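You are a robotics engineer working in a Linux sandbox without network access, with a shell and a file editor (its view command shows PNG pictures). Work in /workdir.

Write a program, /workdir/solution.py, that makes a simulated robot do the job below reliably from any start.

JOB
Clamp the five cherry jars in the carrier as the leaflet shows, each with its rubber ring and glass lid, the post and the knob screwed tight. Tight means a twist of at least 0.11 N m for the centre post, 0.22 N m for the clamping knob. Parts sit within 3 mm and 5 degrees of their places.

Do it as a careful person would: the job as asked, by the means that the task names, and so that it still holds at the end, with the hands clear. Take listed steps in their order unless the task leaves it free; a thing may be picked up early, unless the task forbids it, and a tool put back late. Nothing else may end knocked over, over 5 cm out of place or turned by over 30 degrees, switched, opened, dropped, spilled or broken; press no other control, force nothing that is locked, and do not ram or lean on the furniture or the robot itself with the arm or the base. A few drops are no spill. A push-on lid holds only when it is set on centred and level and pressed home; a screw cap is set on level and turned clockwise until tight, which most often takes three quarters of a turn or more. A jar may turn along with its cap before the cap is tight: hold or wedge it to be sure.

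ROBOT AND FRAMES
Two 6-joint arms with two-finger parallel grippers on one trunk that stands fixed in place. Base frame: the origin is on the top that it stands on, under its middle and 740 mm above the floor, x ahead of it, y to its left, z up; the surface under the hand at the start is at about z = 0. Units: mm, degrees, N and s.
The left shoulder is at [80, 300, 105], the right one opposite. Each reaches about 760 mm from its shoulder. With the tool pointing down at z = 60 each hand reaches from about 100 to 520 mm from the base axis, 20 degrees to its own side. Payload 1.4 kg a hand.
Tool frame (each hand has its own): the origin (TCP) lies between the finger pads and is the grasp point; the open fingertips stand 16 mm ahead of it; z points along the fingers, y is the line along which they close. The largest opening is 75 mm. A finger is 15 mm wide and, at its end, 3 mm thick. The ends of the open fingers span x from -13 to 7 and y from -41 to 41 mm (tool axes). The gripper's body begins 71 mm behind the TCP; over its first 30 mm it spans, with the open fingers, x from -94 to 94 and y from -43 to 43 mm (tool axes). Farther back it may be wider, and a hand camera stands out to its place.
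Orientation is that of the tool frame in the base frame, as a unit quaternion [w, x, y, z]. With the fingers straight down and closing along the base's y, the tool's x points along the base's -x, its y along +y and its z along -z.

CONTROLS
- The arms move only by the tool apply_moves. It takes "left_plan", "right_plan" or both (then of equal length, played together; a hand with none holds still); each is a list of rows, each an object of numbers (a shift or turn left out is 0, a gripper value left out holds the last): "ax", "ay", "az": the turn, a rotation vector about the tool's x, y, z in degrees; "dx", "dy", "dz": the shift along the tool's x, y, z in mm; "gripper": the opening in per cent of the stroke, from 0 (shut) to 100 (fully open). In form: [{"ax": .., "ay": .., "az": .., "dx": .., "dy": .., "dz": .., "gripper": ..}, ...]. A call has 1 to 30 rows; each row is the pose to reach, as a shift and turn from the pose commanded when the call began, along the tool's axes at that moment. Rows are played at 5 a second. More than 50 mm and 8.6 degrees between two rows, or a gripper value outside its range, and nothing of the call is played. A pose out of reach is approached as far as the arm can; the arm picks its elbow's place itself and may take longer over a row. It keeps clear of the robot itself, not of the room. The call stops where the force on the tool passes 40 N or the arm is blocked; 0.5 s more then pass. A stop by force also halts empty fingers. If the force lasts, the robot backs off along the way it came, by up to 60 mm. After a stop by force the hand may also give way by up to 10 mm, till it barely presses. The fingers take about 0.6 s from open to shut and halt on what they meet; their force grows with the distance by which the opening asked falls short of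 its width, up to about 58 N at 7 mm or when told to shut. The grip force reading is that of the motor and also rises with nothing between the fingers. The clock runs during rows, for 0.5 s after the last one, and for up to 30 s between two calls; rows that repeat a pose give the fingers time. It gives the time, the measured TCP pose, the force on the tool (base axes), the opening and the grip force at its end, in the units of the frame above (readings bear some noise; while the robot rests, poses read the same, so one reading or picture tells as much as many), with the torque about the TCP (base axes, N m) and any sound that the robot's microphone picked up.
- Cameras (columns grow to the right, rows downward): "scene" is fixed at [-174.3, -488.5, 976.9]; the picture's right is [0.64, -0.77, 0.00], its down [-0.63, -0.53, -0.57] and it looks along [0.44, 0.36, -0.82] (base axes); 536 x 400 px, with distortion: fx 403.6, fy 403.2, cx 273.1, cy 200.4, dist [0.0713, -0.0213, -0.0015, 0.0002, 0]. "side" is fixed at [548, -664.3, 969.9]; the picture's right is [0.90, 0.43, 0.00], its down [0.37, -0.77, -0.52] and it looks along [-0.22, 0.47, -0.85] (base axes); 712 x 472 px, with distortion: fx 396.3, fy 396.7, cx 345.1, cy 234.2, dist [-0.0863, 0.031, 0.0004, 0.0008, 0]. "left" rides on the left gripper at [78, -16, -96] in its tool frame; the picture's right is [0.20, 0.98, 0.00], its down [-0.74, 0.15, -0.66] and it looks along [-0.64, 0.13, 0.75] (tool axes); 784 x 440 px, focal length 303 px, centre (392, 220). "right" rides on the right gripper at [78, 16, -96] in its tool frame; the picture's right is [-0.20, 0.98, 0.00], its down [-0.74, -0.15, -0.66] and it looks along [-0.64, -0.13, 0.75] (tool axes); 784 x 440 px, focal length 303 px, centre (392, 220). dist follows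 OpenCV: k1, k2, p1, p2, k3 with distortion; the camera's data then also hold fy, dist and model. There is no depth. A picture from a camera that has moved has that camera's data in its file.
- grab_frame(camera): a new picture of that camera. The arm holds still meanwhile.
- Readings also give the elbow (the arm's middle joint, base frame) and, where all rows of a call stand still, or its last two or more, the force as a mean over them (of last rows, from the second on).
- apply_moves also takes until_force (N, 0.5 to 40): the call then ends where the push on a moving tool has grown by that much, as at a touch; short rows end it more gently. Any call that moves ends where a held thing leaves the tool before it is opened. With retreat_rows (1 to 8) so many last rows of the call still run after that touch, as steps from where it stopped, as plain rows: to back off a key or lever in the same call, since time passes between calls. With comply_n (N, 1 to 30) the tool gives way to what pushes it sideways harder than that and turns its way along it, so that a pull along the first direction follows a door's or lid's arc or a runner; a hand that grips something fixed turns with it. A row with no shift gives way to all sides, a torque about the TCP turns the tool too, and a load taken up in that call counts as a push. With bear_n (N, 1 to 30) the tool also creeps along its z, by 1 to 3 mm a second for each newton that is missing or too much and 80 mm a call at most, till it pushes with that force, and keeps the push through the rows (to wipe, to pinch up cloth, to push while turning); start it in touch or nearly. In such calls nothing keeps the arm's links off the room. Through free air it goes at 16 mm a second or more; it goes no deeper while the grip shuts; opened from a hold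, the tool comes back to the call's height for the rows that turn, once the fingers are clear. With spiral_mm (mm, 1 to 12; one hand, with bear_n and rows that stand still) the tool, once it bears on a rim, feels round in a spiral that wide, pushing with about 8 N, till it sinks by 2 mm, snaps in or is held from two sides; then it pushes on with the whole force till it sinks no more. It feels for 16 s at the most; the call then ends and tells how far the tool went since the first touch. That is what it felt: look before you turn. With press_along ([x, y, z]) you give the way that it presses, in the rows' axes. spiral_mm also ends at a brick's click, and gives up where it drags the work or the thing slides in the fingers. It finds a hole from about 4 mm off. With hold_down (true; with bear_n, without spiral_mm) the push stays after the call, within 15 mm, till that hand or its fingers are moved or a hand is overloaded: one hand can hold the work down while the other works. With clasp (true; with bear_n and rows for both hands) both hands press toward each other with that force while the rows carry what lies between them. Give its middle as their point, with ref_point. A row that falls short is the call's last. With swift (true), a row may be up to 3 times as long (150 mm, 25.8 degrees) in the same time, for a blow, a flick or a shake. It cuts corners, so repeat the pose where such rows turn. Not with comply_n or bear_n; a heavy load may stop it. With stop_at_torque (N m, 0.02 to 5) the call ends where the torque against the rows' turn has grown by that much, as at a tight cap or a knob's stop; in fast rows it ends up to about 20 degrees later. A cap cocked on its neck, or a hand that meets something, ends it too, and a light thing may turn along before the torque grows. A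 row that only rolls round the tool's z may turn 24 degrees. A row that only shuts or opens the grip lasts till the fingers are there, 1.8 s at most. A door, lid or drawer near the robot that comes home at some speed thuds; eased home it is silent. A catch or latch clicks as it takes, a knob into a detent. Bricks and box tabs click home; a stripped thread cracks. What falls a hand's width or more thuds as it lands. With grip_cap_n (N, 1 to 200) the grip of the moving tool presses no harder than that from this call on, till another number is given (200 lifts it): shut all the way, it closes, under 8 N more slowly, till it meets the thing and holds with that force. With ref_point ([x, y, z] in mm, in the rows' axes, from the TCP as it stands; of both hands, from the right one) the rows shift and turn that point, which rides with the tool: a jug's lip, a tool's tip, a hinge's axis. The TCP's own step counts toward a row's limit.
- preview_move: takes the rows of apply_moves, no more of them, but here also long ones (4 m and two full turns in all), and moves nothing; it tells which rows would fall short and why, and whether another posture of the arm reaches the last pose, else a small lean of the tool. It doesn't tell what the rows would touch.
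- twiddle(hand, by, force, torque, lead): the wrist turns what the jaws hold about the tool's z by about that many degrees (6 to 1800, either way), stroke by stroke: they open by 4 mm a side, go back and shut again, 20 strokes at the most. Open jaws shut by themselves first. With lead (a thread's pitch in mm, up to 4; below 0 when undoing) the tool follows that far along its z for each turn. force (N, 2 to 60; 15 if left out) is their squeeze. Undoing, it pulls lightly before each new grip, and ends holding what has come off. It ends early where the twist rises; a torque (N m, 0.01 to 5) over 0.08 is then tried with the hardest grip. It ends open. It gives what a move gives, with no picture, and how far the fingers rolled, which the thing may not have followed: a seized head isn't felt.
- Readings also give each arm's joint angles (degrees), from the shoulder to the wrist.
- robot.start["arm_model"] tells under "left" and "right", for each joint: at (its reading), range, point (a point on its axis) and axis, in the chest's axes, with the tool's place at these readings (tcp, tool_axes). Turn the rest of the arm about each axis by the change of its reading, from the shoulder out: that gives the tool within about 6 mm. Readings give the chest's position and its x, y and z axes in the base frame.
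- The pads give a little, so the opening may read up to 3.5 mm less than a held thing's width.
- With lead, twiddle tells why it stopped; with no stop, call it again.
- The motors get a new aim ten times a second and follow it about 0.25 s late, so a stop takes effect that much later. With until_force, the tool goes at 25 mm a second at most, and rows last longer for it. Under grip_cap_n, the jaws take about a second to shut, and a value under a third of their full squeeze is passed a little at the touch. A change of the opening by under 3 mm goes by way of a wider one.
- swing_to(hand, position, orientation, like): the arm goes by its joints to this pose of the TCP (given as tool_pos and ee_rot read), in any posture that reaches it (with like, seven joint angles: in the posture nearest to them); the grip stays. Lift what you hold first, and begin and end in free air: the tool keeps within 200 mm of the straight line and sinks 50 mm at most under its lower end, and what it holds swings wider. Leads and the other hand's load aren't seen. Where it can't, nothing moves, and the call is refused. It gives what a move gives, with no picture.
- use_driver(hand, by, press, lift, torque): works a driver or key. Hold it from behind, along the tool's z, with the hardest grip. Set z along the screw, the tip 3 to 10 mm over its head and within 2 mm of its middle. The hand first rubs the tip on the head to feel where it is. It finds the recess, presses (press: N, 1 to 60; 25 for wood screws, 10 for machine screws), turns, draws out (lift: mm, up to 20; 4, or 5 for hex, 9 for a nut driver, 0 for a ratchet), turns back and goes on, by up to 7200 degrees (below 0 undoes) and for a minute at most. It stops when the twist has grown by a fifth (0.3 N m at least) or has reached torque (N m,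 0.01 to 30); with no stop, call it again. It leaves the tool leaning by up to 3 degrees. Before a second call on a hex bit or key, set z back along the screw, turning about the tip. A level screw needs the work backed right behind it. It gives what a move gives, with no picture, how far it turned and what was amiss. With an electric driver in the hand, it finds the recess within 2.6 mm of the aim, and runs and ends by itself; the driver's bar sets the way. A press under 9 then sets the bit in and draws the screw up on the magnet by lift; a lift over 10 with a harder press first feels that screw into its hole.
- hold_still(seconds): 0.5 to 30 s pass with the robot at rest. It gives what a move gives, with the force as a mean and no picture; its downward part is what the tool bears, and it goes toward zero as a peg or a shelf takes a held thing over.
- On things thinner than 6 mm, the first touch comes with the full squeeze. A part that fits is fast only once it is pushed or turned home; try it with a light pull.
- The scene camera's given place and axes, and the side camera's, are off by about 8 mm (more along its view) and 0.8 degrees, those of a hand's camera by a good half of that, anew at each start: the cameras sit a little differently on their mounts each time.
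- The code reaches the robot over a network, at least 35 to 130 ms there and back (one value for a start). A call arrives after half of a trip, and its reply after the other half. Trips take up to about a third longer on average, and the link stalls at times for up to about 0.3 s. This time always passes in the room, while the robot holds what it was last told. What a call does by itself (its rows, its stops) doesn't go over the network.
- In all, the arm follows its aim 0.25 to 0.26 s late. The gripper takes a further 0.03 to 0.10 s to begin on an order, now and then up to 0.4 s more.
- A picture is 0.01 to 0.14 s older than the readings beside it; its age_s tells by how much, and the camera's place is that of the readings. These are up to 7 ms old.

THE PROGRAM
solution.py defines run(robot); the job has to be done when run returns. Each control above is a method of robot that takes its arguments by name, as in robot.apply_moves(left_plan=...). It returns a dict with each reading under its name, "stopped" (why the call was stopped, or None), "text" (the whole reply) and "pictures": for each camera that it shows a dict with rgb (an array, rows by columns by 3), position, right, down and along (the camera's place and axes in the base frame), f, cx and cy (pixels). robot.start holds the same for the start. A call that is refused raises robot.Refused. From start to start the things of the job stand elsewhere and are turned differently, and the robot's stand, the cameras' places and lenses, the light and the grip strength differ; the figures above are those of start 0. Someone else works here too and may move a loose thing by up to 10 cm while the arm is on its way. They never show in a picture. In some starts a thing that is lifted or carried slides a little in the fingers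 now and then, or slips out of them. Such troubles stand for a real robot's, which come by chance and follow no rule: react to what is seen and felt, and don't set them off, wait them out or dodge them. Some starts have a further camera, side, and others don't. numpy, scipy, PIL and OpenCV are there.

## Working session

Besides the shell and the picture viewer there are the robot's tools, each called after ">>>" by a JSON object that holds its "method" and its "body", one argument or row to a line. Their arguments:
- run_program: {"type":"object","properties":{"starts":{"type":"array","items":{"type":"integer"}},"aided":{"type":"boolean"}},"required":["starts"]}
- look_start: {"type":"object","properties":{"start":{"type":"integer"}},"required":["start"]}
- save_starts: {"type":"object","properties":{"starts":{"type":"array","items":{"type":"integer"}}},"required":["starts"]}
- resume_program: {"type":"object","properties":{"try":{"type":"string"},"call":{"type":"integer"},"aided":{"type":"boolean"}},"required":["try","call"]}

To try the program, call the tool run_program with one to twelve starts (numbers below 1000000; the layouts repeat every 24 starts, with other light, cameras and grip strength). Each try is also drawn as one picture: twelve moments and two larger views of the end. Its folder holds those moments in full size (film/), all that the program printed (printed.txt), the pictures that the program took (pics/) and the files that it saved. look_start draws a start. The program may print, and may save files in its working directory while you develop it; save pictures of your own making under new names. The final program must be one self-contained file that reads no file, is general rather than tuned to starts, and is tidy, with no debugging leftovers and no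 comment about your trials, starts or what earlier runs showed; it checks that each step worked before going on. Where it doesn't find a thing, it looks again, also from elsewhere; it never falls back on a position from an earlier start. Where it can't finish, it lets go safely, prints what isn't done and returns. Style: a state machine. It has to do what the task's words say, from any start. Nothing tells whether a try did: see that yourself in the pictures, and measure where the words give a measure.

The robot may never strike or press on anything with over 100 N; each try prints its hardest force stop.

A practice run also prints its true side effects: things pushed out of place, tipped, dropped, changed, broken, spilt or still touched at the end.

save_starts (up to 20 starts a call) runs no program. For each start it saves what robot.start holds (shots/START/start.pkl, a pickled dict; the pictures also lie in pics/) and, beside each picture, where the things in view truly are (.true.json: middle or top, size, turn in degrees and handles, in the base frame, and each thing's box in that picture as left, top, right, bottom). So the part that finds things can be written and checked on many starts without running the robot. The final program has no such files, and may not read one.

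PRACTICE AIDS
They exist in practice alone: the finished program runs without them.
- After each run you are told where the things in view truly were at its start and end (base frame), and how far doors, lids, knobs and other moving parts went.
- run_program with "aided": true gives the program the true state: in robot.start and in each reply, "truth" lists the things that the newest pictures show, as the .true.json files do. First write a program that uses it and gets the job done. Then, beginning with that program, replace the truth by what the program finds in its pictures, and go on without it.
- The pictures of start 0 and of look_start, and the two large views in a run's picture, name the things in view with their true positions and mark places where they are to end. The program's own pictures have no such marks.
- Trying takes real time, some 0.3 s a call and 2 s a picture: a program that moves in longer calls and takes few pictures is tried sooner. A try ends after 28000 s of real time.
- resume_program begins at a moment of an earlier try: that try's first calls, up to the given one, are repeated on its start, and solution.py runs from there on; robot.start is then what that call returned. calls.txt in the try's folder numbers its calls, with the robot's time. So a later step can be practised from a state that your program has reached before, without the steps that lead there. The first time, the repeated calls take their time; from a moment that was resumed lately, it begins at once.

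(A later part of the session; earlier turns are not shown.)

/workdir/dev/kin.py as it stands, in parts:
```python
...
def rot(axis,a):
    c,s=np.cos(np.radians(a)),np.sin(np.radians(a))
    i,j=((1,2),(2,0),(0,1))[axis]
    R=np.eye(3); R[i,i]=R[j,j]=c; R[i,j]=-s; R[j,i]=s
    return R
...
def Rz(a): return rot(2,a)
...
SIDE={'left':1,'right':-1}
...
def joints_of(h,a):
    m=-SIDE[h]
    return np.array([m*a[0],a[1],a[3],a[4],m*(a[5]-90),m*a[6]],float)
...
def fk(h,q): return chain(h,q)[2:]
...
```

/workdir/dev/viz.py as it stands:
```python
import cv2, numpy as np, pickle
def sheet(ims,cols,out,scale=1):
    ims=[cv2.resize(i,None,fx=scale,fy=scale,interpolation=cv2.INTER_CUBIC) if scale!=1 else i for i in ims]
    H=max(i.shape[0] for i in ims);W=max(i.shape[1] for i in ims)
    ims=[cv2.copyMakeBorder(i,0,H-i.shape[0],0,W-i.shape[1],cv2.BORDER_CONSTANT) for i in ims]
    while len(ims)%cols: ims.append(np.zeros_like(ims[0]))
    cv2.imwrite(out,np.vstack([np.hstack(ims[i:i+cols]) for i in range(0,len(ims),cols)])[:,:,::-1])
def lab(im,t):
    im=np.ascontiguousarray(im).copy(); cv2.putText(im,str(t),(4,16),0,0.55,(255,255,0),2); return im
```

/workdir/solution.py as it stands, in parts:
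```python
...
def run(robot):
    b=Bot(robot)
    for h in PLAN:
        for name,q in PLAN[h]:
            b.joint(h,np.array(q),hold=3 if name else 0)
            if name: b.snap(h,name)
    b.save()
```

View /workdir/tmp/a.png

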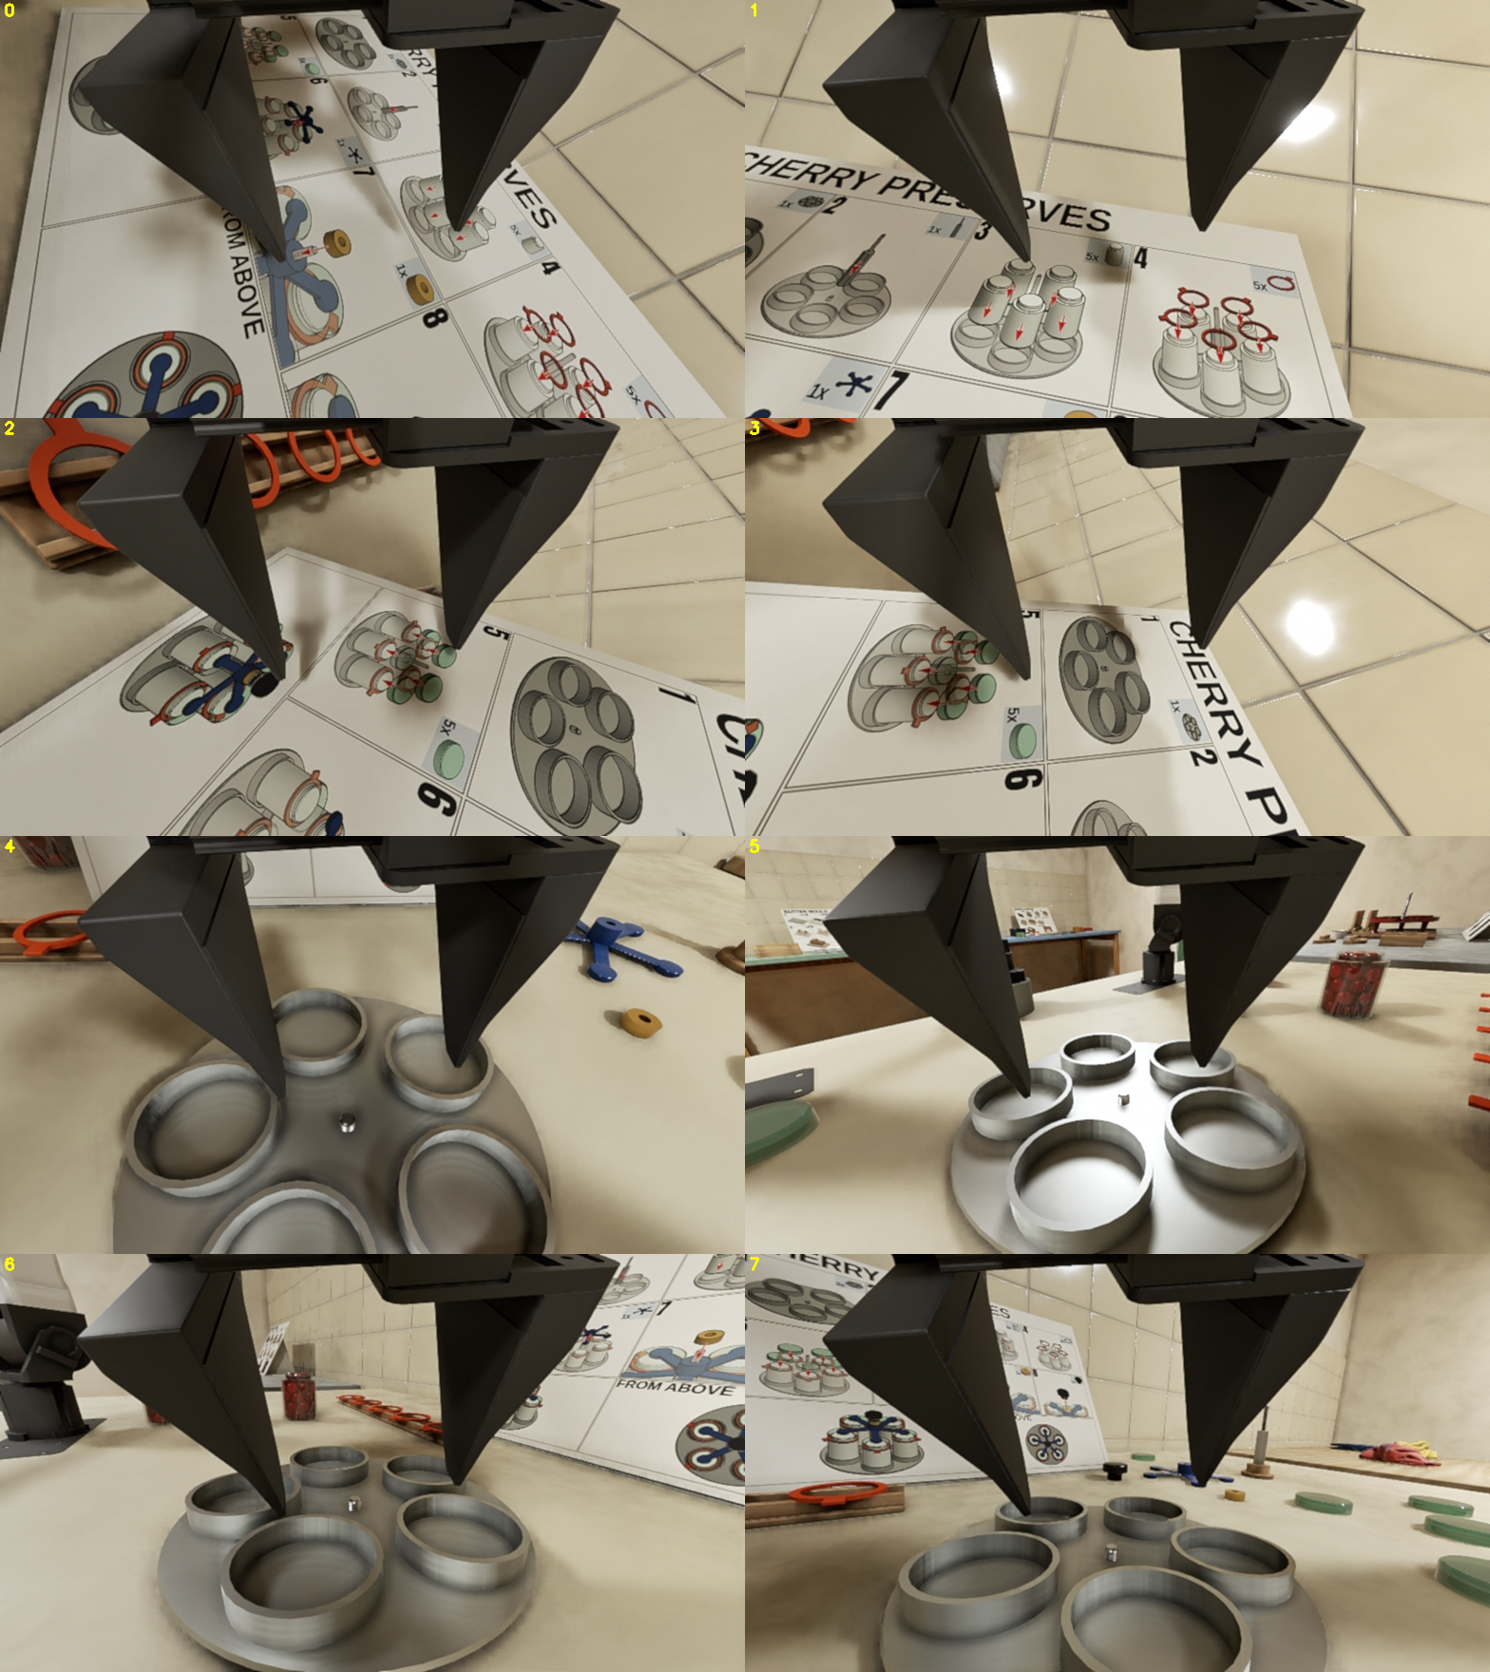

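View /workdir/tmp/b.png

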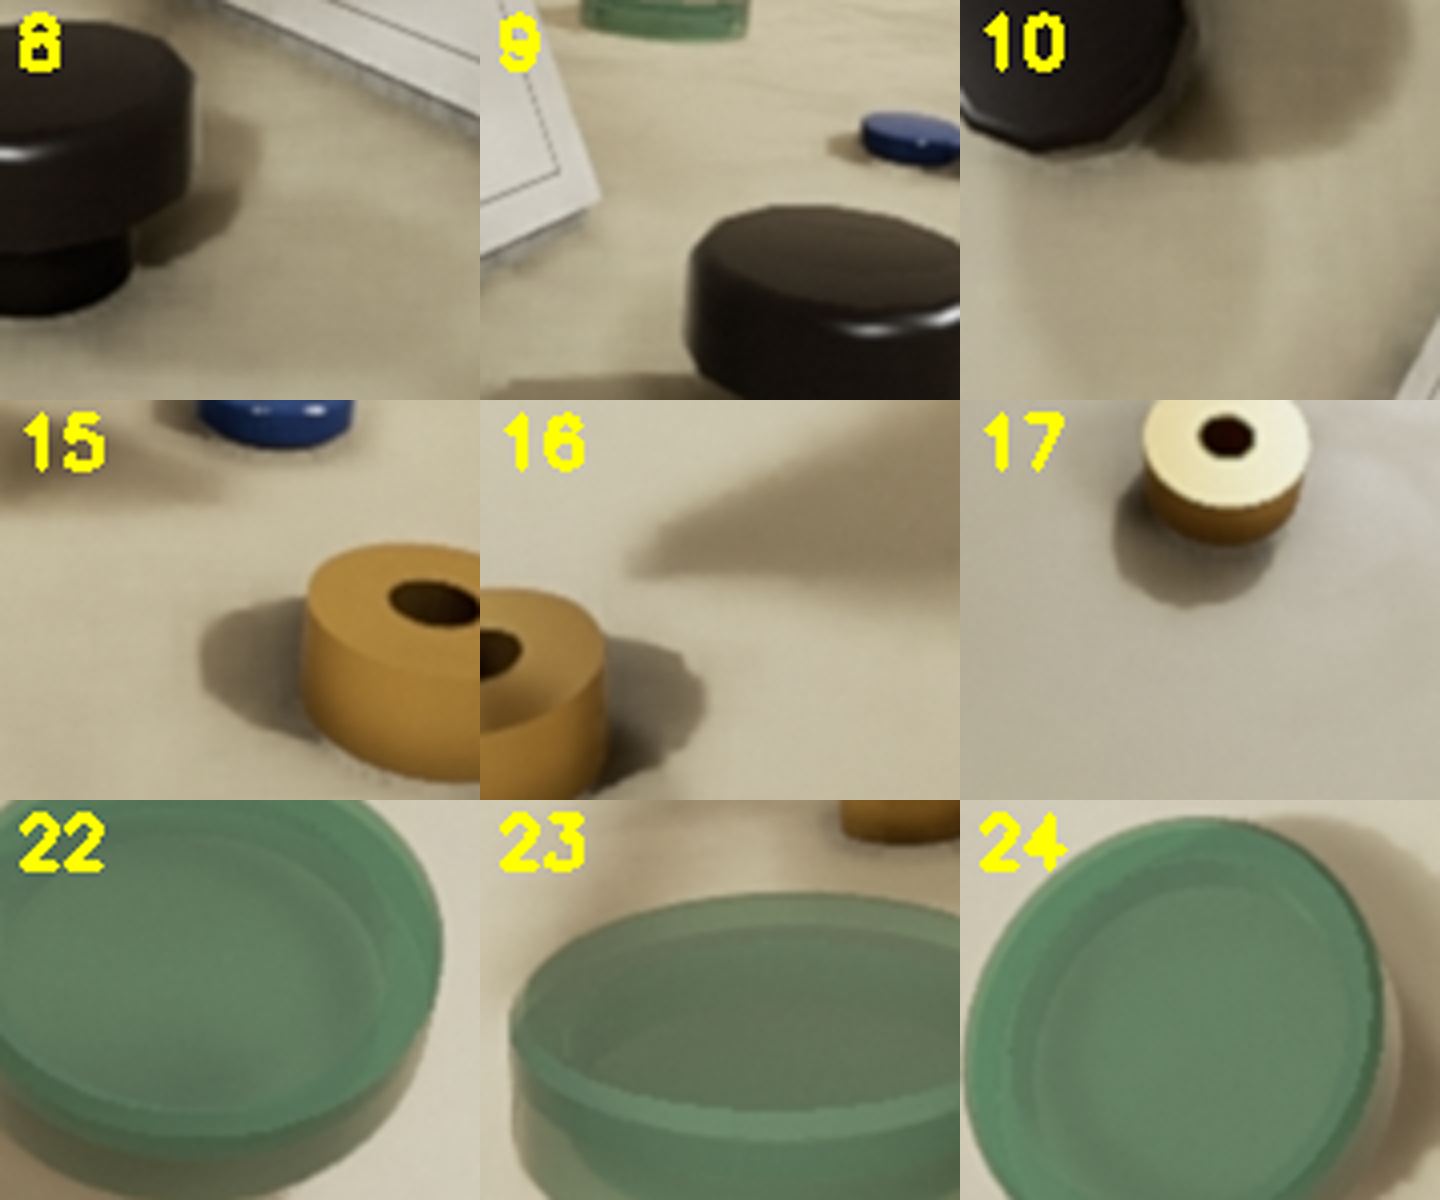

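View /workdir/tmp/c.png

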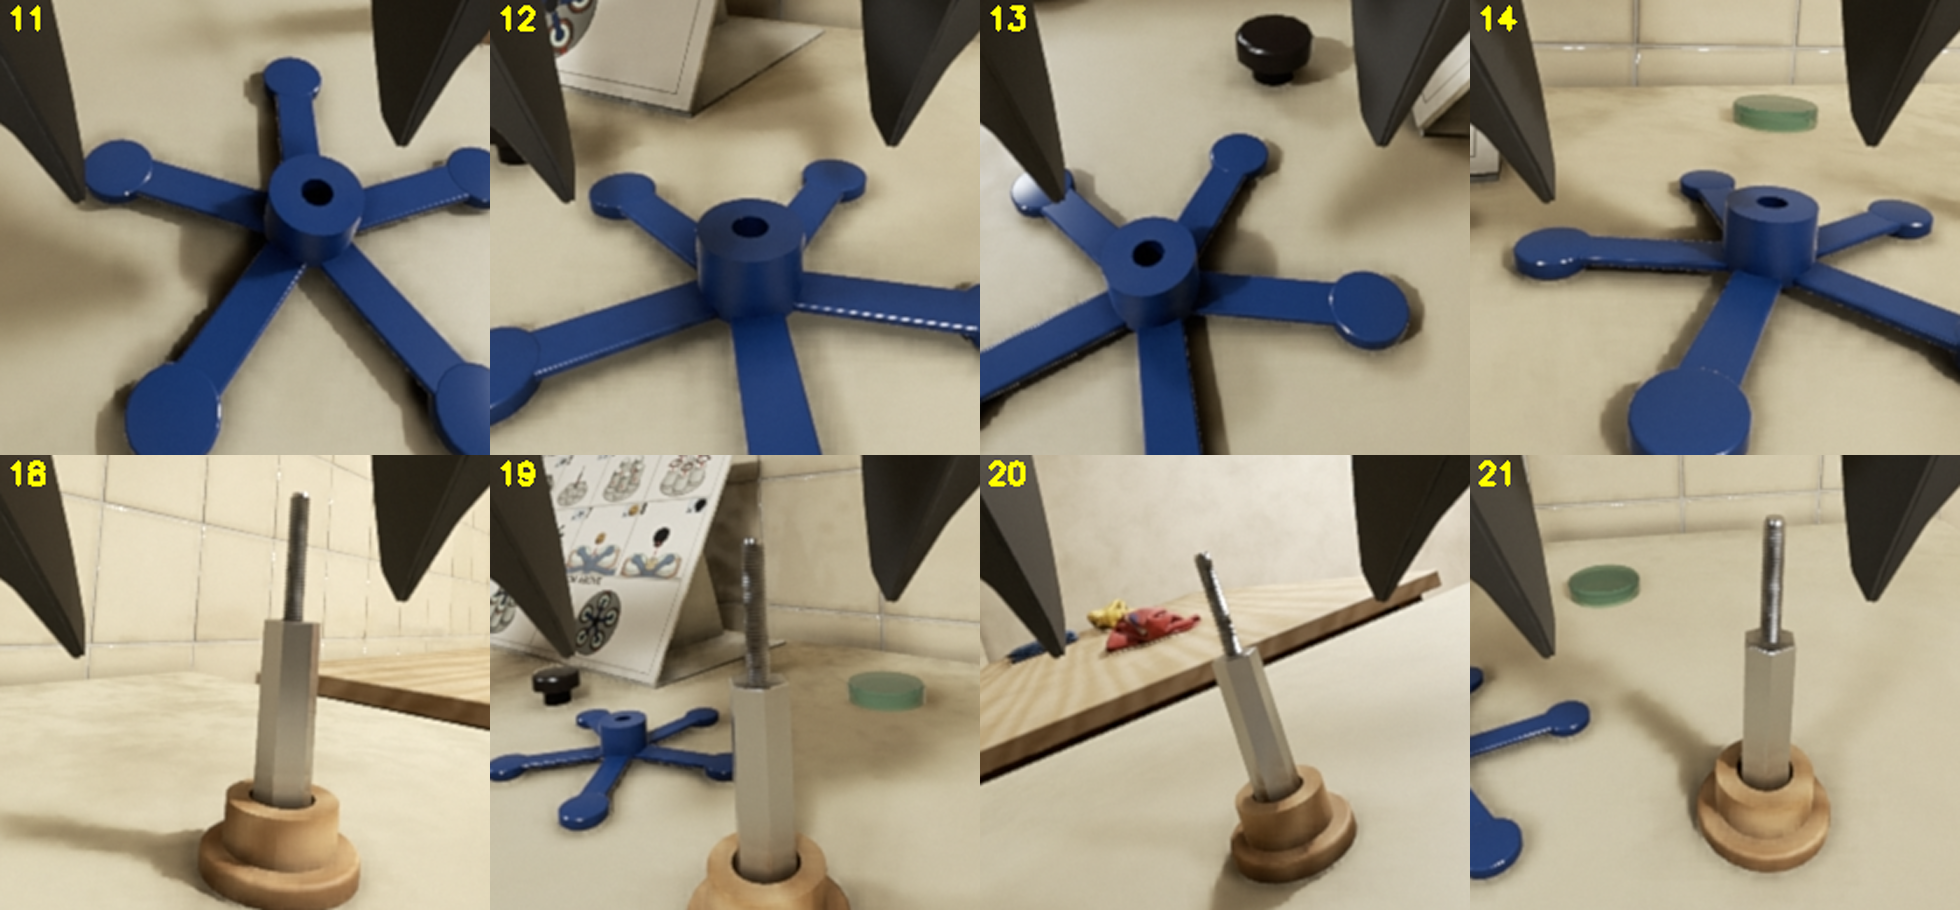

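```bash
cd /workdir && cat > dev/geo.py <<'E'
import cv2
from scipy.ndimage import map_coordinates
class Tube:
    def __init__(s,r,z0,z1,bore=0.,at=(0.,0.),n=48,use=True):
        s.r,s.z0,s.z1,s.bore,s.at,s.n,s.use=r,z0,z1,bore,np.array([at[0],at[1],0.]),n,use
    def hit(s,o,d):
        o=o-s.at
        dz=np.where(np.abs(d[:,2])<1e-9,1e-9,d[:,2])
        ta,tb=(s.z0-o[2])/dz,(s.z1-o[2])/dz
        a=d[:,0]**2+d[:,1]**2+1e-12; b=(d[:,0]*o[0]+d[:,1]*o[1])/a; c=(o[0]**2+o[1]**2)/a
        w=np.sqrt(np.maximum(b*b-c+s.r**2/a,0))
        t0=np.maximum(np.minimum(ta,tb),-b-w); t1=np.minimum(np.maximum(ta,tb),-b+w)
        if s.bore:
            w=np.sqrt(np.maximum(b*b-c+s.bore**2/a,0))
            t0=np.where(np.abs(t0+b)<w,-b+w,t0)
        return np.where((t0<t1)&(t0>0),t0,np.inf)
    def edges(s,o):
        a=(np.arange(s.n)+.5)*2*np.pi/s.n
        u=np.c_[np.cos(a),np.sin(a),0*a]; v=np.c_[-np.sin(a),np.cos(a),0*a]
        X=[s.at+u*r+[0,0,z] for r in (s.r,s.bore) if r for z in (s.z0,s.z1)]; T=[v]*len(X)
        o=o-s.at; phi=np.arctan2(o[1],o[0]); half=np.arccos(min(s.r/max(np.hypot(o[0],o[1]),1e-6),1))
        for g in (phi-half,phi+half):
            f=(np.arange(s.n//6)+.5)/(s.n//6)
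            X.append(s.at+[s.r*np.cos(g),s.r*np.sin(g),s.z0]+np.outer(f,[0,0,s.z1-s.z0])); T.append(np.tile([0,0,1.],(len(f),1)))
        return np.vstack(X),np.vstack(T)
class Prism:
    def __init__(s,pts,z0,z1,n=6,use=True):
        s.pts,s.z0,s.z1,s.n,s.use=np.array(pts,float),z0,z1,n,use
        e=np.roll(s.pts,-1,0)-s.pts
        s.N=np.vstack([np.c_[e[:,1],-e[:,0],0*e[:,0]],[0,0,1],[0,0,-1]])
        s.c=np.r_[(s.N[:-2,:2]*s.pts).sum(1),z1,-z0]
    def hit(s,o,d):
        k=d@s.N.T; k=np.where(np.abs(k)<1e-9,1e-9,k); t=(s.c-s.N@o)/k
        t0=np.where(k<0,t,-np.inf).max(1); t1=np.where(k>0,t,np.inf).min(1)
        return np.where((t0<t1)&(t0>0),t0,np.inf)
    def edges(s,o):
        X=[];T=[]; f=(np.arange(s.n)+.5)/s.n
        for a,b in zip(s.pts,np.roll(s.pts,-1,0)):
            for p,q in ((np.r_[a,s.z0],np.r_[b,s.z0]),(np.r_[a,s.z1],np.r_[b,s.z1]),(np.r_[a,s.z0],np.r_[a,s.z1])):
                X.append(p+np.outer(f,q-p)); T.append(np.tile((q-p)/np.linalg.norm(q-p),(s.n,1)))
        return np.vstack(X),np.vstack(T)
def polar(r,a): return np.array([r*np.cos(np.radians(a)),r*np.sin(np.radians(a))])
def bar(r0,r1,w,a): return [rot(2,a)[:2,:2]@p for p in ((r0,-w/2),(r1,-w/2),(r1,w/2),(r0,w/2))]
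DIM=dict(cR=104,cz=6,cP=68,cri=29.5,cro=32.5,ch=22,sr=4,sz=14,
 jr=26,jz0=3,jz1=62,jn=19,jz2=70, lr=28.5,lh=12,lr2=27,lh2=13, rr=28.5,ri=23,rh=3,rt=37.5,rw=12,
 hr=14,hh=24,hb=4.5,aw=14,az0=2,az1=6,pR=68,pr=11,ph=6, wr=12,wh=12,wb=4.5, kr=18,kz=11,kh=25,kn=10,
 br=28,bh=10,b2=19,b2h=30,bb=11, xr=10.4,xh=90,tr=4,th=140)
def shapes(D):
    g=type('D',(),D); five=np.arange(5)*72
    return dict(
     carrier=[Tube(g.cR,0,g.cz,n=120)]+[Tube(g.cro,g.cz,g.ch,g.cri,polar(g.cP,a)) for a in five]+[Tube(g.sr,g.cz,g.sz,n=18)],
     jar=[Tube(g.jr,g.jz0,g.jz1,n=72),Tube(g.jn,g.jz1,g.jz2)],
     lid=[Tube(g.lr,0,g.lh,n=72),Tube(g.lr2,g.lh,g.lh2,n=72)],
     ring=[Tube(g.rr,0,g.rh,g.ri,n=72),Prism(bar(g.rr-2,g.rt,g.rw,0),0,g.rh)],
     star=[Tube(g.hr,g.az0,g.hh,g.hb,n=36)]+[Prism(bar(10,g.pR,g.aw,a),g.az0,g.az1,8) for a in five]+[Tube(g.pr,0,g.ph,0,polar(g.pR,a),24) for a in five],
     washer=[Tube(g.wr,0,g.wh,g.wb,n=48)],
     knob=[Tube(g.kr,g.kz,g.kh,n=60),Tube(g.kn,0,g.kz,n=36)],
     stand=[Tube(g.br,0,g.bh,n=60),Tube(g.b2,g.bh,g.b2h,g.bb,n=48)],
     post=[Prism([polar(g.xr,a) for a in np.arange(6)*60],5,g.xh,12),Tube(g.tr,g.xh,g.th,n=72)])
F=303.2; C=np.array([391.5,219.5])
def project(Xc): return Xc[:,:2]/Xc[:,2:]*F+C
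def first_hit(solids,o,d): return np.min([s.hit(o,d) for s in solids],0)
def all_edges(solids,o):
    e=[s.edges(o) for s in solids if s.use]
    return np.vstack([a for a,b in e]),np.vstack([b for a,b in e])
def outline(solids,R,t,mask=None,others=()):
    o=-R.T@t
    X,T=all_edges(solids,o); Xc=X@R.T+t
    Xc[:,2]=np.maximum(Xc[:,2],1); uv=project(Xc)
    ok=(Xc[:,2]>20)&(uv[:,0]>4)&(uv[:,0]<779)&(uv[:,1]>4)&(uv[:,1]<435)
    i=np.nonzero(ok)[0]
    if mask is not None: i=i[~mask[uv[i,1].round().astype(int),uv[i,0].round().astype(int)]]
    if len(i): i=i[first_hit(solids,o,X[i]-o)>1-.6/Xc[i,2]]
    for sol,R2,t2 in others:
        if len(i): i=i[first_hit(sol,-R2.T@t2,Xc[i]@R2)>1]
    if not len(i): return i,uv[i],uv[i],i
    d=project(Xc[i]+.1*T[i]@R.T)-uv[i]; n=np.c_[d[:,1],-d[:,0]]; n/=np.linalg.norm(n,axis=1)[:,None]+1e-9
    side=[np.isfinite(first_hit(solids,o,np.c_[(uv[i]+k*n-C)/F,np.ones(len(i))]@R)) for k in (-.4,.4)]
    n[side[1]&~side[0]]*=-1
    return i,uv[i],n,side[0]!=side[1]
E
cat > tmp/ba0.py <<'E'
exec(open('dev/kin.py').read()); exec(open('dev/bot0.py').read()); exec(open('dev/geo.py').read()); exec(open('dev/viz.py').read())
import json
np.set_printoptions(precision=2,suppress=True,linewidth=150)
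def load(run,sel=None):
    out=[]
    for k,(name,cam,r,st) in enumerate(pickle.load(open(f'runs/{run}/log.pkl','rb'))):
        if cam not in SIDE or (sel and cam!=sel): continue
        c=r['pictures'][cam]; Rc=np.array([c['right'],c['down'],c['along']]).T; Rc=Rot.from_matrix(Rc).as_matrix()
        out.append(dict(id=f'{run[:3]}.{k}',name=name,h=cam,rgb=c['rgb'],Rc=Rc,pc=np.array(c['position']),st=st))
    return out
V=load('005_start0')+load('004_start0','left')
E
python3 - <<'E'
exec(open('/workdir/tmp/ba0.py').read())
for h in SIDE:
    P=[];Rs=[]
    for v in V:
        if v['h']==h:
            p,R=fk(h,joints_of(h,v['st'][h+'_joint angles'])); P.append(R.T@(v['pc']-p)); Rs.append(R.T@v['Rc'])
    print(h,np.median(P,0),np.std(P,0),np.round(Rot.from_matrix(Rs).mean().as_matrix().T,4).tolist(),Rot.from_matrix(Rs).mean().as_rotvec(degrees=True).round(3).tolist())
    m=np.mean([ (v['rgb'].astype(float)/np.percentile(v['rgb'],90)).max(2) for v in V if v['h']==h],0)
    cv2.imwrite(f'tmp/mean_{h}.png',np.clip(m*255,0,255).astype(np.uint8))
sheet([cv2.imread(f'tmp/mean_{h}.png') for h in SIDE],2,'tmp/a.png')
E
```

```text
left [ 78.68 -16.57 -96.66] [0.53 0.62 0.63] [[0.203, 0.9792, 0.0007], [-0.7387, 0.1536, -0.6563], [-0.6427, 0.1327, 0.7545]] [-34.303, -27.972, 74.685]
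right [ 78.24  15.9  -97.36] [0.37 0.6  0.33] [[-0.203, 0.9792, 0.0004], [-0.7386, -0.1528, -0.6566], [-0.6429, -0.1336, 0.7542]] [-29.478, -36.257, 96.817]
```

>>> {"method": "save_starts", "body": {
  "starts": [24,49,74,1003,2020,30005,400006,555555,98765,123456,777,4242,31337,900001,654321,88888]
}}

```text
shots/24: start.pkl, pics/000_scene.true.json, pics/000_right.true.json, pics/000_left.true.json, pics/000_side.true.json
shots/49: start.pkl, pics/000_scene.true.json, pics/000_right.true.json, pics/000_left.true.json, pics/000_side.true.json
shots/74: start.pkl, pics/000_scene.true.json, pics/000_right.true.json, pics/000_left.true.json, pics/000_side.true.json
shots/1003: start.pkl, pics/000_scene.true.json, pics/000_right.true.json, pics/000_left.true.json, pics/000_side.true.json
shots/2020: start.pkl, pics/000_scene.true.json, pics/000_right.true.json, pics/000_left.true.json, pics/000_side.true.json
shots/30005: start.pkl, pics/000_scene.true.json, pics/000_right.true.json, pics/000_left.true.json, pics/000_side.true.json
shots/400006: start.pkl, pics/000_scene.true.json, pics/000_right.true.json, pics/000_left.true.json, pics/000_side.true.json
shots/555555: start.pkl, pics/000_scene.true.json, pics/000_right.true.json, pics/000_left.true.json, pics/000_side.true.json
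shots/98765: start.pkl, pics/000_scene.true.json, pics/000_right.true.json, pics/000_left.true.json, pics/000_side.true.json
shots/123456: start.pkl, pics/000_scene.true.json, pics/000_right.true.json, pics/000_left.true.json, pics/000_side.true.json
shots/777: start.pkl, pics/000_scene.true.json, pics/000_right.true.json, pics/000_left.true.json, pics/000_side.true.json
shots/4242: start.pkl, pics/000_scene.true.json, pics/000_right.true.json, pics/000_left.true.json, pics/000_side.true.json
shots/31337: start.pkl, pics/000_scene.true.json, pics/000_right.true.json, pics/000_left.true.json, pics/000_side.true.json
shots/900001: start.pkl, pics/000_scene.true.json, pics/000_right.true.json, pics/000_left.true.json, pics/000_side.true.json
shots/654321: start.pkl, pics/000_scene.true.json, pics/000_right.true.json, pics/000_left.true.json, pics/000_side.true.json
shots/88888: start.pkl, pics/000_scene.true.json, pics/000_right.true.json, pics/000_left.true.json, pics/000_side.true.json
```

```bash
cd /workdir && python3 - <<'E'
exec(open('/workdir/tmp/ba0.py').read())
import os
acc={h:[] for h in SIDE}
for s in sorted(map(int,os.listdir('shots'))):
    d=pickle.load(open(f'shots/{s}/start.pkl','rb')); P=d['pictures']
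    for h in SIDE:
        p,R=fk(h,joints_of(h,d['arm_model'][h]['at'])); c=P[h]
        acc[h].append(np.r_[R.T@(c['position']-p),Rot.from_matrix(R.T@np.array([c['right'],c['down'],c['along']]).T).as_rotvec(degrees=True)])
    if s>23:
        t=json.load(open(f'shots/{s}/pics/000_scene.true.json'))['things']
        print(s,s%24,[(k,v['rgb'].shape[:2],v['f']) for k,v in P.items()],P['scene']['position'],t[0]['centre'],t[0]['yaw'],t[1]['centre'],d['left_tool_pos'])
for h in SIDE: print(h,np.mean(acc[h],0).round(3).tolist(),np.std(acc[h],0))
E
```

```text
24 0 [('scene', (400, 536), 506.3), ('right', (440, 784), 303.2), ('left', (440, 784), 303.2), ('side', (472, 712), 590.6)] [ 468.4 -877.7 1270.9] [302.0, -48.0, 11.0] -80.0 [366.0, 282.0, 38.0] [399.4, 297.1, 114.7]
49 1 [('scene', (400, 536), 528.6), ('right', (440, 784), 303.2), ('left', (440, 784), 303.2), ('side', (472, 712), 516.2)] [-676.8 1245.7 1177. ] [242.0, 159.0, 11.0] -173.0 [434.0, 137.0, 38.0] [397.1, 297.6, 132.6]
74 2 [('scene', (400, 536), 439.0), ('right', (440, 784), 303.2), ('left', (440, 784), 303.2), ('side', (472, 712), 593.4)] [   28.  -1011.2   765.8] [255.0, -142.0, 11.0] 4.0 [241.0, 24.0, 38.0] [396.9, 296.8, 137.5]
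777 9 [('scene', (400, 536), 505.4), ('right', (440, 784), 303.2), ('left', (440, 784), 303.2), ('side', (472, 712), 593.4)] [-361.2  639.7  747.7] [325.0, 50.0, 11.0] -90.0 [126.0, 168.0, 38.0] [399.0, 298.3, 131.5]
1003 19 [('scene', (400, 536), 528.6), ('right', (440, 784), 303.2), ('left', (440, 784), 303.2), ('side', (472, 712), 593.4)] [-386.8  941.4  943.9] [325.0, 150.0, 11.0] -90.0 [352.0, 547.0, 38.0] [398.8, 296.7, 131.6]
2020 4 [('scene', (400, 536), 313.9), ('right', (440, 784), 303.2), ('left', (440, 784), 303.2), ('side', (472, 712), 419.8)] [ 620.4 -621.5  947.7] [325.0, 0.0, 11.0] -90.0 [263.0, 218.0, 38.0] [398.4, 297.3, 131.9]
4242 18 [('scene', (400, 536), 528.6), ('right', (440, 784), 303.2), ('left', (440, 784), 303.2), ('side', (472, 712), 593.4)] [ -376.5 -1530.1  1125.1] [174.0, -127.0, 11.0] -95.0 [157.0, 113.0, 38.0] [399.3, 297.1, 116.1]
30005 5 [('scene', (400, 536), 528.6), ('right', (440, 784), 303.2), ('left', (440, 784), 303.2), ('side', (472, 712), 440.2)] [ -192.1 -1515.2  1013.7] [321.0, -56.0, 11.0] -90.0 [27.0, 147.0, 38.0] [399.3, 297.6, 121.7]
31337 17 [('scene', (400, 536), 428.8), ('right', (440, 784), 303.2), ('left', (440, 784), 303.2), ('side', (472, 712), 593.4)] [  46.6 -530.2  929.3] [325.0, 50.0, 11.0] -90.0 [187.0, 238.0, 38.0] [399.2, 297.2, 131.5]
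88888 16 [('scene', (400, 536), 335.1), ('right', (440, 784), 303.2), ('left', (440, 784), 303.2), ('side', (472, 712), 421.7)] [  97.8 -527.5  977.1] [325.0, 50.0, 11.0] -90.0 [295.0, 272.0, 38.0] [399.6, 296.8, 111.6]
98765 5 [('scene', (400, 536), 405.5), ('right', (440, 784), 303.2), ('left', (440, 784), 303.2), ('side', (472, 712), 441.8)] [113.6 555.  815.8] [321.0, -56.0, 11.0] -90.0 [27.0, 147.0, 38.0] [399.3, 297.3, 121.8]
123456 0 [('scene', (400, 536), 328.2), ('right', (440, 784), 303.2), ('left', (440, 784), 303.2), ('side', (472, 712), 591.4)] [ 643.9 -549.9 1017.2] [302.0, -48.0, 11.0] -80.0 [366.0, 282.0, 38.0] [399.8, 297.5, 115.0]
400006 22 [('scene', (400, 536), 456.5), ('right', (440, 784), 303.2), ('left', (440, 784), 303.2), ('side', (472, 712), 580.7)] [  54.4 -521.8  959.6] [233.0, 29.0, 11.0] 80.0 [340.0, 519.0, 38.0] [399.7, 296.8, 112.1]
555555 3 [('scene', (400, 536), 528.6), ('right', (440, 784), 303.2), ('left', (440, 784), 303.2), ('side', (472, 712), 579.0)] [ -516.7 -1396.6  1207.1] [200.0, -98.0, 11.0] 96.0 [182.0, 85.0, 38.0] [398.2, 297.5, 131.9]
654321 9 [('scene', (400, 536), 528.6), ('right', (440, 784), 303.2), ('left', (440, 784), 303.2), ('side', (472, 712), 593.4)] [-572.4 -856.1 1490.6] [325.0, 50.0, 11.0] -90.0 [126.0, 168.0, 38.0] [399.2, 298.1, 126.9]
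900001 1 [('scene', (400, 536), 473.2), ('right', (440, 784), 303.2), ('left', (440, 784), 303.2), ('side', (472, 712), 593.4)] [-242.8  764.5  792.1] [242.0, 159.0, 11.0] -173.0 [434.0, 137.0, 38.0] [397.5, 297.4, 132.0]
left [78.117, -16.145, -96.408, -34.352, -27.964, 74.695] [0.68 0.67 0.14 0.05 0.05 0.05]
right [78.223, 16.253, -96.974, -29.501, -36.25, 96.817] [0.59 0.46 0.38 0.06 0.06 0.05]
```

```bash
cd /workdir && cat > tmp/t.py <<'E'
exec(open('/workdir/tmp/ba0.py').read())
def chroma(rgb):
    im=cv2.GaussianBlur(rgb.astype(np.float32),(0,0),.7)+6
    L=np.log(im); u=L[...,0]-L[...,1]; v=L[...,2]-L[...,1]; l=L.mean(2)
    m=(l>np.percentile(l,40))
    return u-np.median(u[m]),v-np.median(v[m]),l-np.median(l[m]),np.median(u[m]),np.median(v[m])
ims=[]
for s in (3,9,12,16,19,20,23,777):
    d=pickle.load(open(f'shots/{s}/start.pkl','rb'))
    for h in SIDE:
        ims.append(lab(d['pictures'][h]['rgb'],s)); print(s,h,np.round(chroma(d['pictures'][h]['rgb'])[3:],2),end=' | ')
sheet(ims,4,'tmp/a.png',.62)
E
python3 tmp/t.py
```

```text
3 left [ 0.09 -0.17] | 3 right [ 0.07 -0.17] | 9 left [ 0.05 -0.14] | 9 right [ 0.08 -0.17] | 12 left [ 0.11 -0.16] | 12 right [ 0.13 -0.19] | 16 left [ 0.1  -0.19] | 16 right [ 0.11 -0.21] | 19 left [ 0.1  -0.24] | 19 right [ 0.08 -0.21] | 20 left [ 0.15 -0.28] | 20 right [ 0.14 -0.28] | 23 left [ 0.09 -0.25] | 23 right [ 0.09 -0.27] | 777 left [ 0.09 -0.23] | 777 right [ 0.11 -0.23] | 
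```

View /workdir/tmp/a.png

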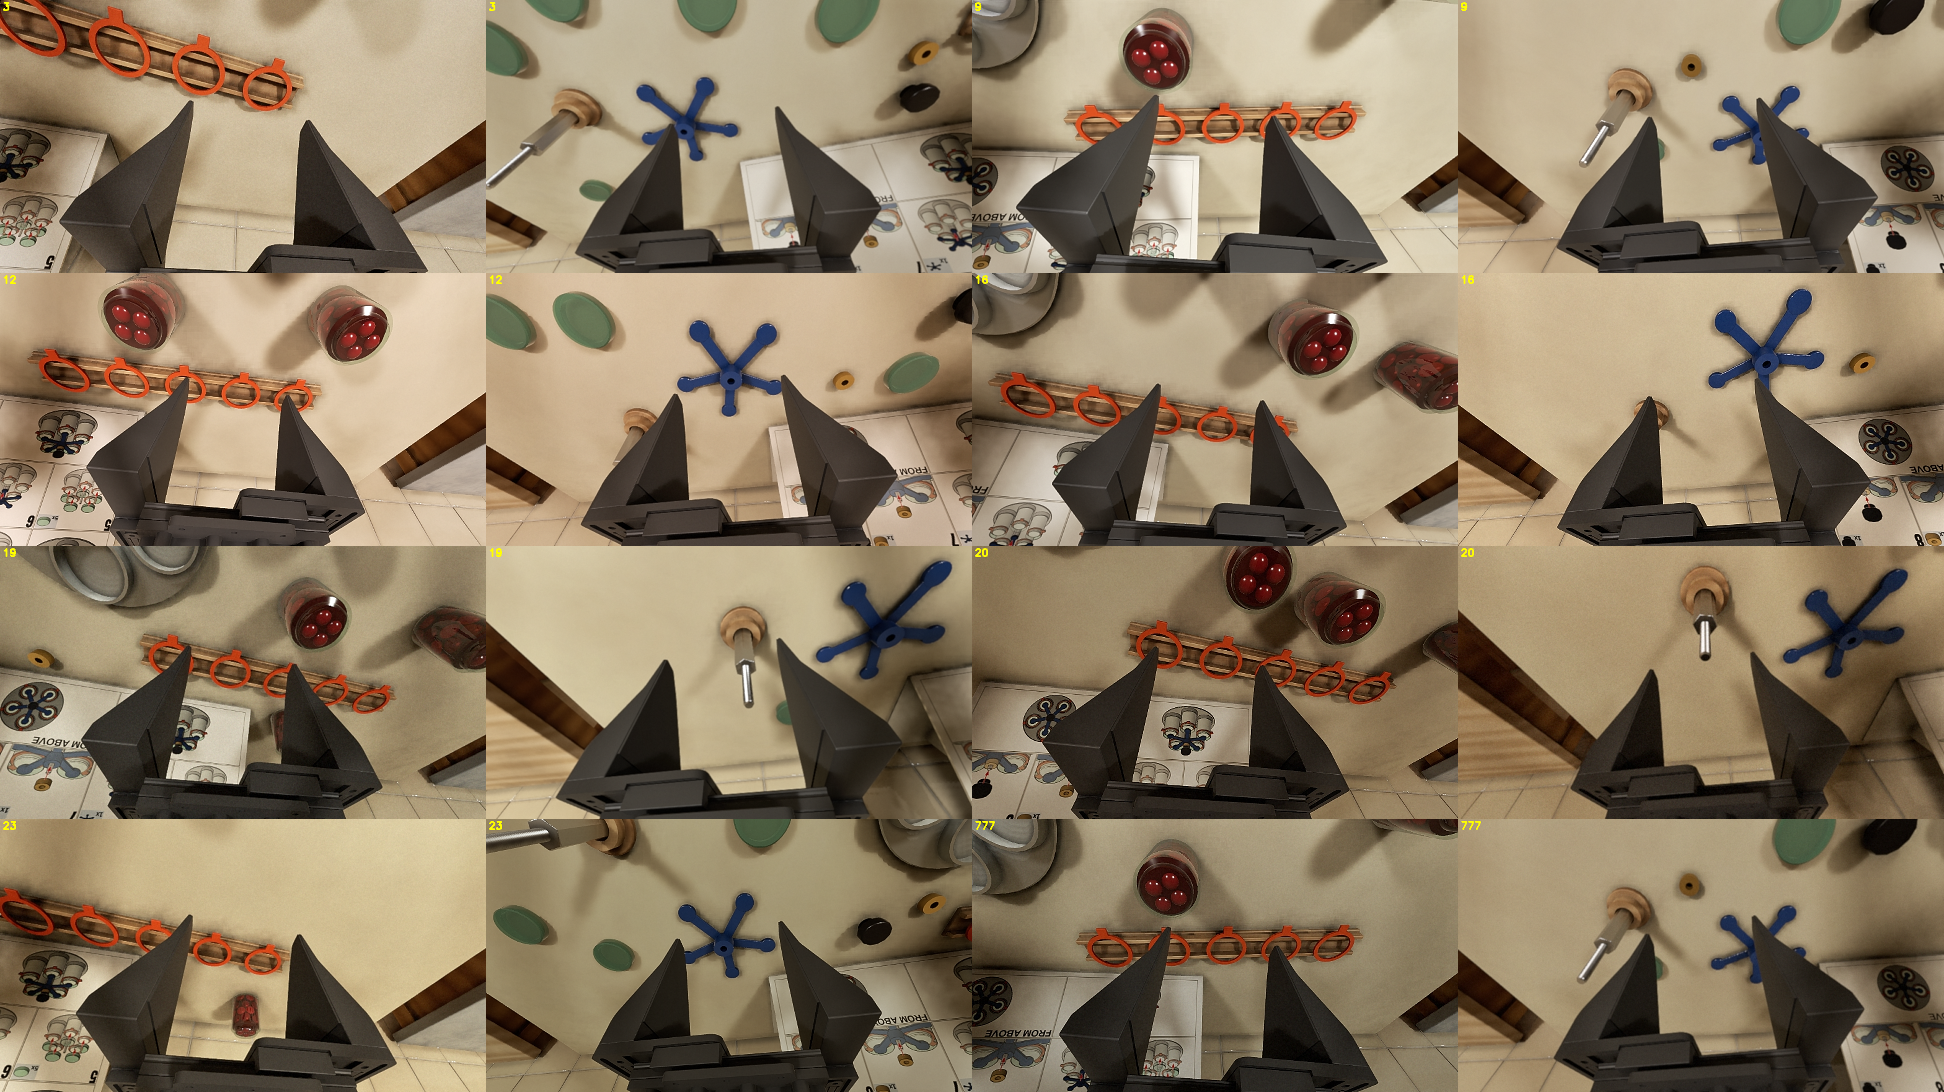

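```bash
cd /workdir && cat > dev/vis0.py <<'E'
def chroma(rgb):
    im=cv2.GaussianBlur(rgb.astype(np.float32),(0,0),.7)+6
    L=np.log(im); u=L[...,0]-L[...,1]; v=L[...,2]-L[...,1]; l=L.mean(2)
    m=(l>np.percentile(l,40))
    return u-np.median(u[m]),v-np.median(v[m]),l-np.median(l[m])
def ramp(x,a,b): return np.clip((x-a)/(b-a),0,1)
def likeness(kind,u,v,l):
    if kind=='ring': return ramp(u,.45,.85)
    if kind=='jar': return ramp(u,.12,.45)*ramp(l,-.2,-.6)
    if kind=='lid': return ramp(u,-.08,-.26)
    if kind=='star': return ramp(v,.25,.65)
    if kind=='washer': return ramp(v,-.15,-.45)
    if kind=='knob': return ramp(l,-.8,-1.5)
    if kind=='stand': return ramp(u,.08,.22)
def sample(img,uv,n,k):
    P=(uv[:,None,:]+k[None,:,None]*n[:,None,:]).astype(np.float32)
    return cv2.remap(img,P[...,0],P[...,1],cv2.INTER_LINEAR,borderMode=cv2.BORDER_REPLICATE)
def find_edges(v,kind,uv,n,sil,reach):
    k=np.arange(-reach-3,reach+3.01,.5)
    t=np.c_[-n[:,1],n[:,0]]
    rgb=sum(sample(v['f'],uv+j*t,n,k) for j in (-1,0,1))/3
    g=rgb[:,2:]-rgb[:,:-2]; k1=k[1:-1]; m=np.linalg.norm(g,axis=2)
    N=np.arange(len(uv)); near=np.exp(-.5*(k1/reach)**2)*(np.abs(k1)<=reach)
    if kind in('carrier','post'):
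        pk=(m>=np.roll(m,1,1))&(m>=np.roll(m,-1,1))
        j=(np.sqrt(m)*pk*near).argmax(1); ok=m[N,j]>4
    else:
        if kind not in v: v[kind]=likeness(kind,*v['uvl']).astype(np.float32)
        s=sample(v[kind],uv,n,k); d=np.zeros_like(m); d[:,2:-2]=s[:,:-6]-s[:,6:]+s[:,2:-4]-s[:,4:-2]
        j=(d*near).argmax(1); ok=(d[N,j]>.5)&sil
        j=np.clip(j,4,len(k1)-5)
        c=rgb[N,j+5]-rgb[N,j-3]; c/=np.linalg.norm(c,axis=1)[:,None]+1e-6
        m=(g*c[:,None,:]).sum(2)
        j=np.where(np.abs(np.arange(len(k1))-j[:,None])<=3,m,-1e9).argmax(1)
    j=np.clip(j,1,len(k1)-2); a,b,c=m[N,j-1],m[N,j],m[N,j+1]
    return k1[j]+.5*np.clip(.5*(a-c)/np.minimum(a-2*b+c,-1e-6),-1,1),ok
E
cat > tmp/ba1.py <<'E'
exec(open('/workdir/tmp/ba0.py').read()); exec(open('dev/vis0.py').read())
from scipy.optimize import least_squares
MASK={}
for h in SIDE:
    m=np.percentile([ (v['rgb'].astype(float)/np.percentile(v['rgb'],90)).max(2) for v in V if v['h']==h],75,axis=0)<.55
    MASK[h]=cv2.dilate(cv2.morphologyEx(m.astype(np.uint8),cv2.MORPH_CLOSE,np.ones((7,7))),np.ones((9,9)))>0
th=json.load(open('shots/0/pics/000_scene.true.json'))['things']
OB=[]
for t in th:
    k=t['name'].split()[1]; p=np.array(t['centre'][:2]+[t['foot_top_z'][0]]); y=t['yaw']
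    if k=='ring': p[:2]-=polar(4.5,y)
    OB.append(dict(kind=k,p=p,yaw=y,p0=p.copy()))
for k,x,y in (('star',488,-330),('washer',368,-268),('knob',512,-212),('stand',428,-482),('post',428,-482)): OB.append(dict(kind=k,p=np.array([x,y,0.]),yaw=0.,p0=None))
for v in V:
    v['f']=cv2.GaussianBlur(v['rgb'].astype(np.float32),(0,0),.7); v['uvl']=chroma(v['rgb']); v['R']=v['Rc'].copy(); v['p']=v['pc'].copy()
def rel(v,o): return v['R'].T@Rz(o['yaw']),v['R'].T@(o['p']-v['p'])
def draw(v,S,scale=1):
    im=cv2.resize(v['rgb'],None,fx=scale,fy=scale,interpolation=cv2.INTER_CUBIC)
    for o in OB:
        i,uv,n,sil=outline(S[o['kind']],*rel(v,o),MASK[v['h']])
        for (x,y),s in zip(uv,sil): cv2.circle(im,(int(round((x+.5)*scale-.5)),int(round((y+.5)*scale-.5))),0 if scale<2 else 1,(0,255,255) if s else (255,0,255),-1)
    return lab(im,v['id'])
if __name__=='__main__':
    S=shapes(DIM)
    sheet([draw(V[i],S) for i in (4,6,11,13,33,34)],2,'tmp/a.png')
E
python3 tmp/ba1.py
```

```text
(no output)
```

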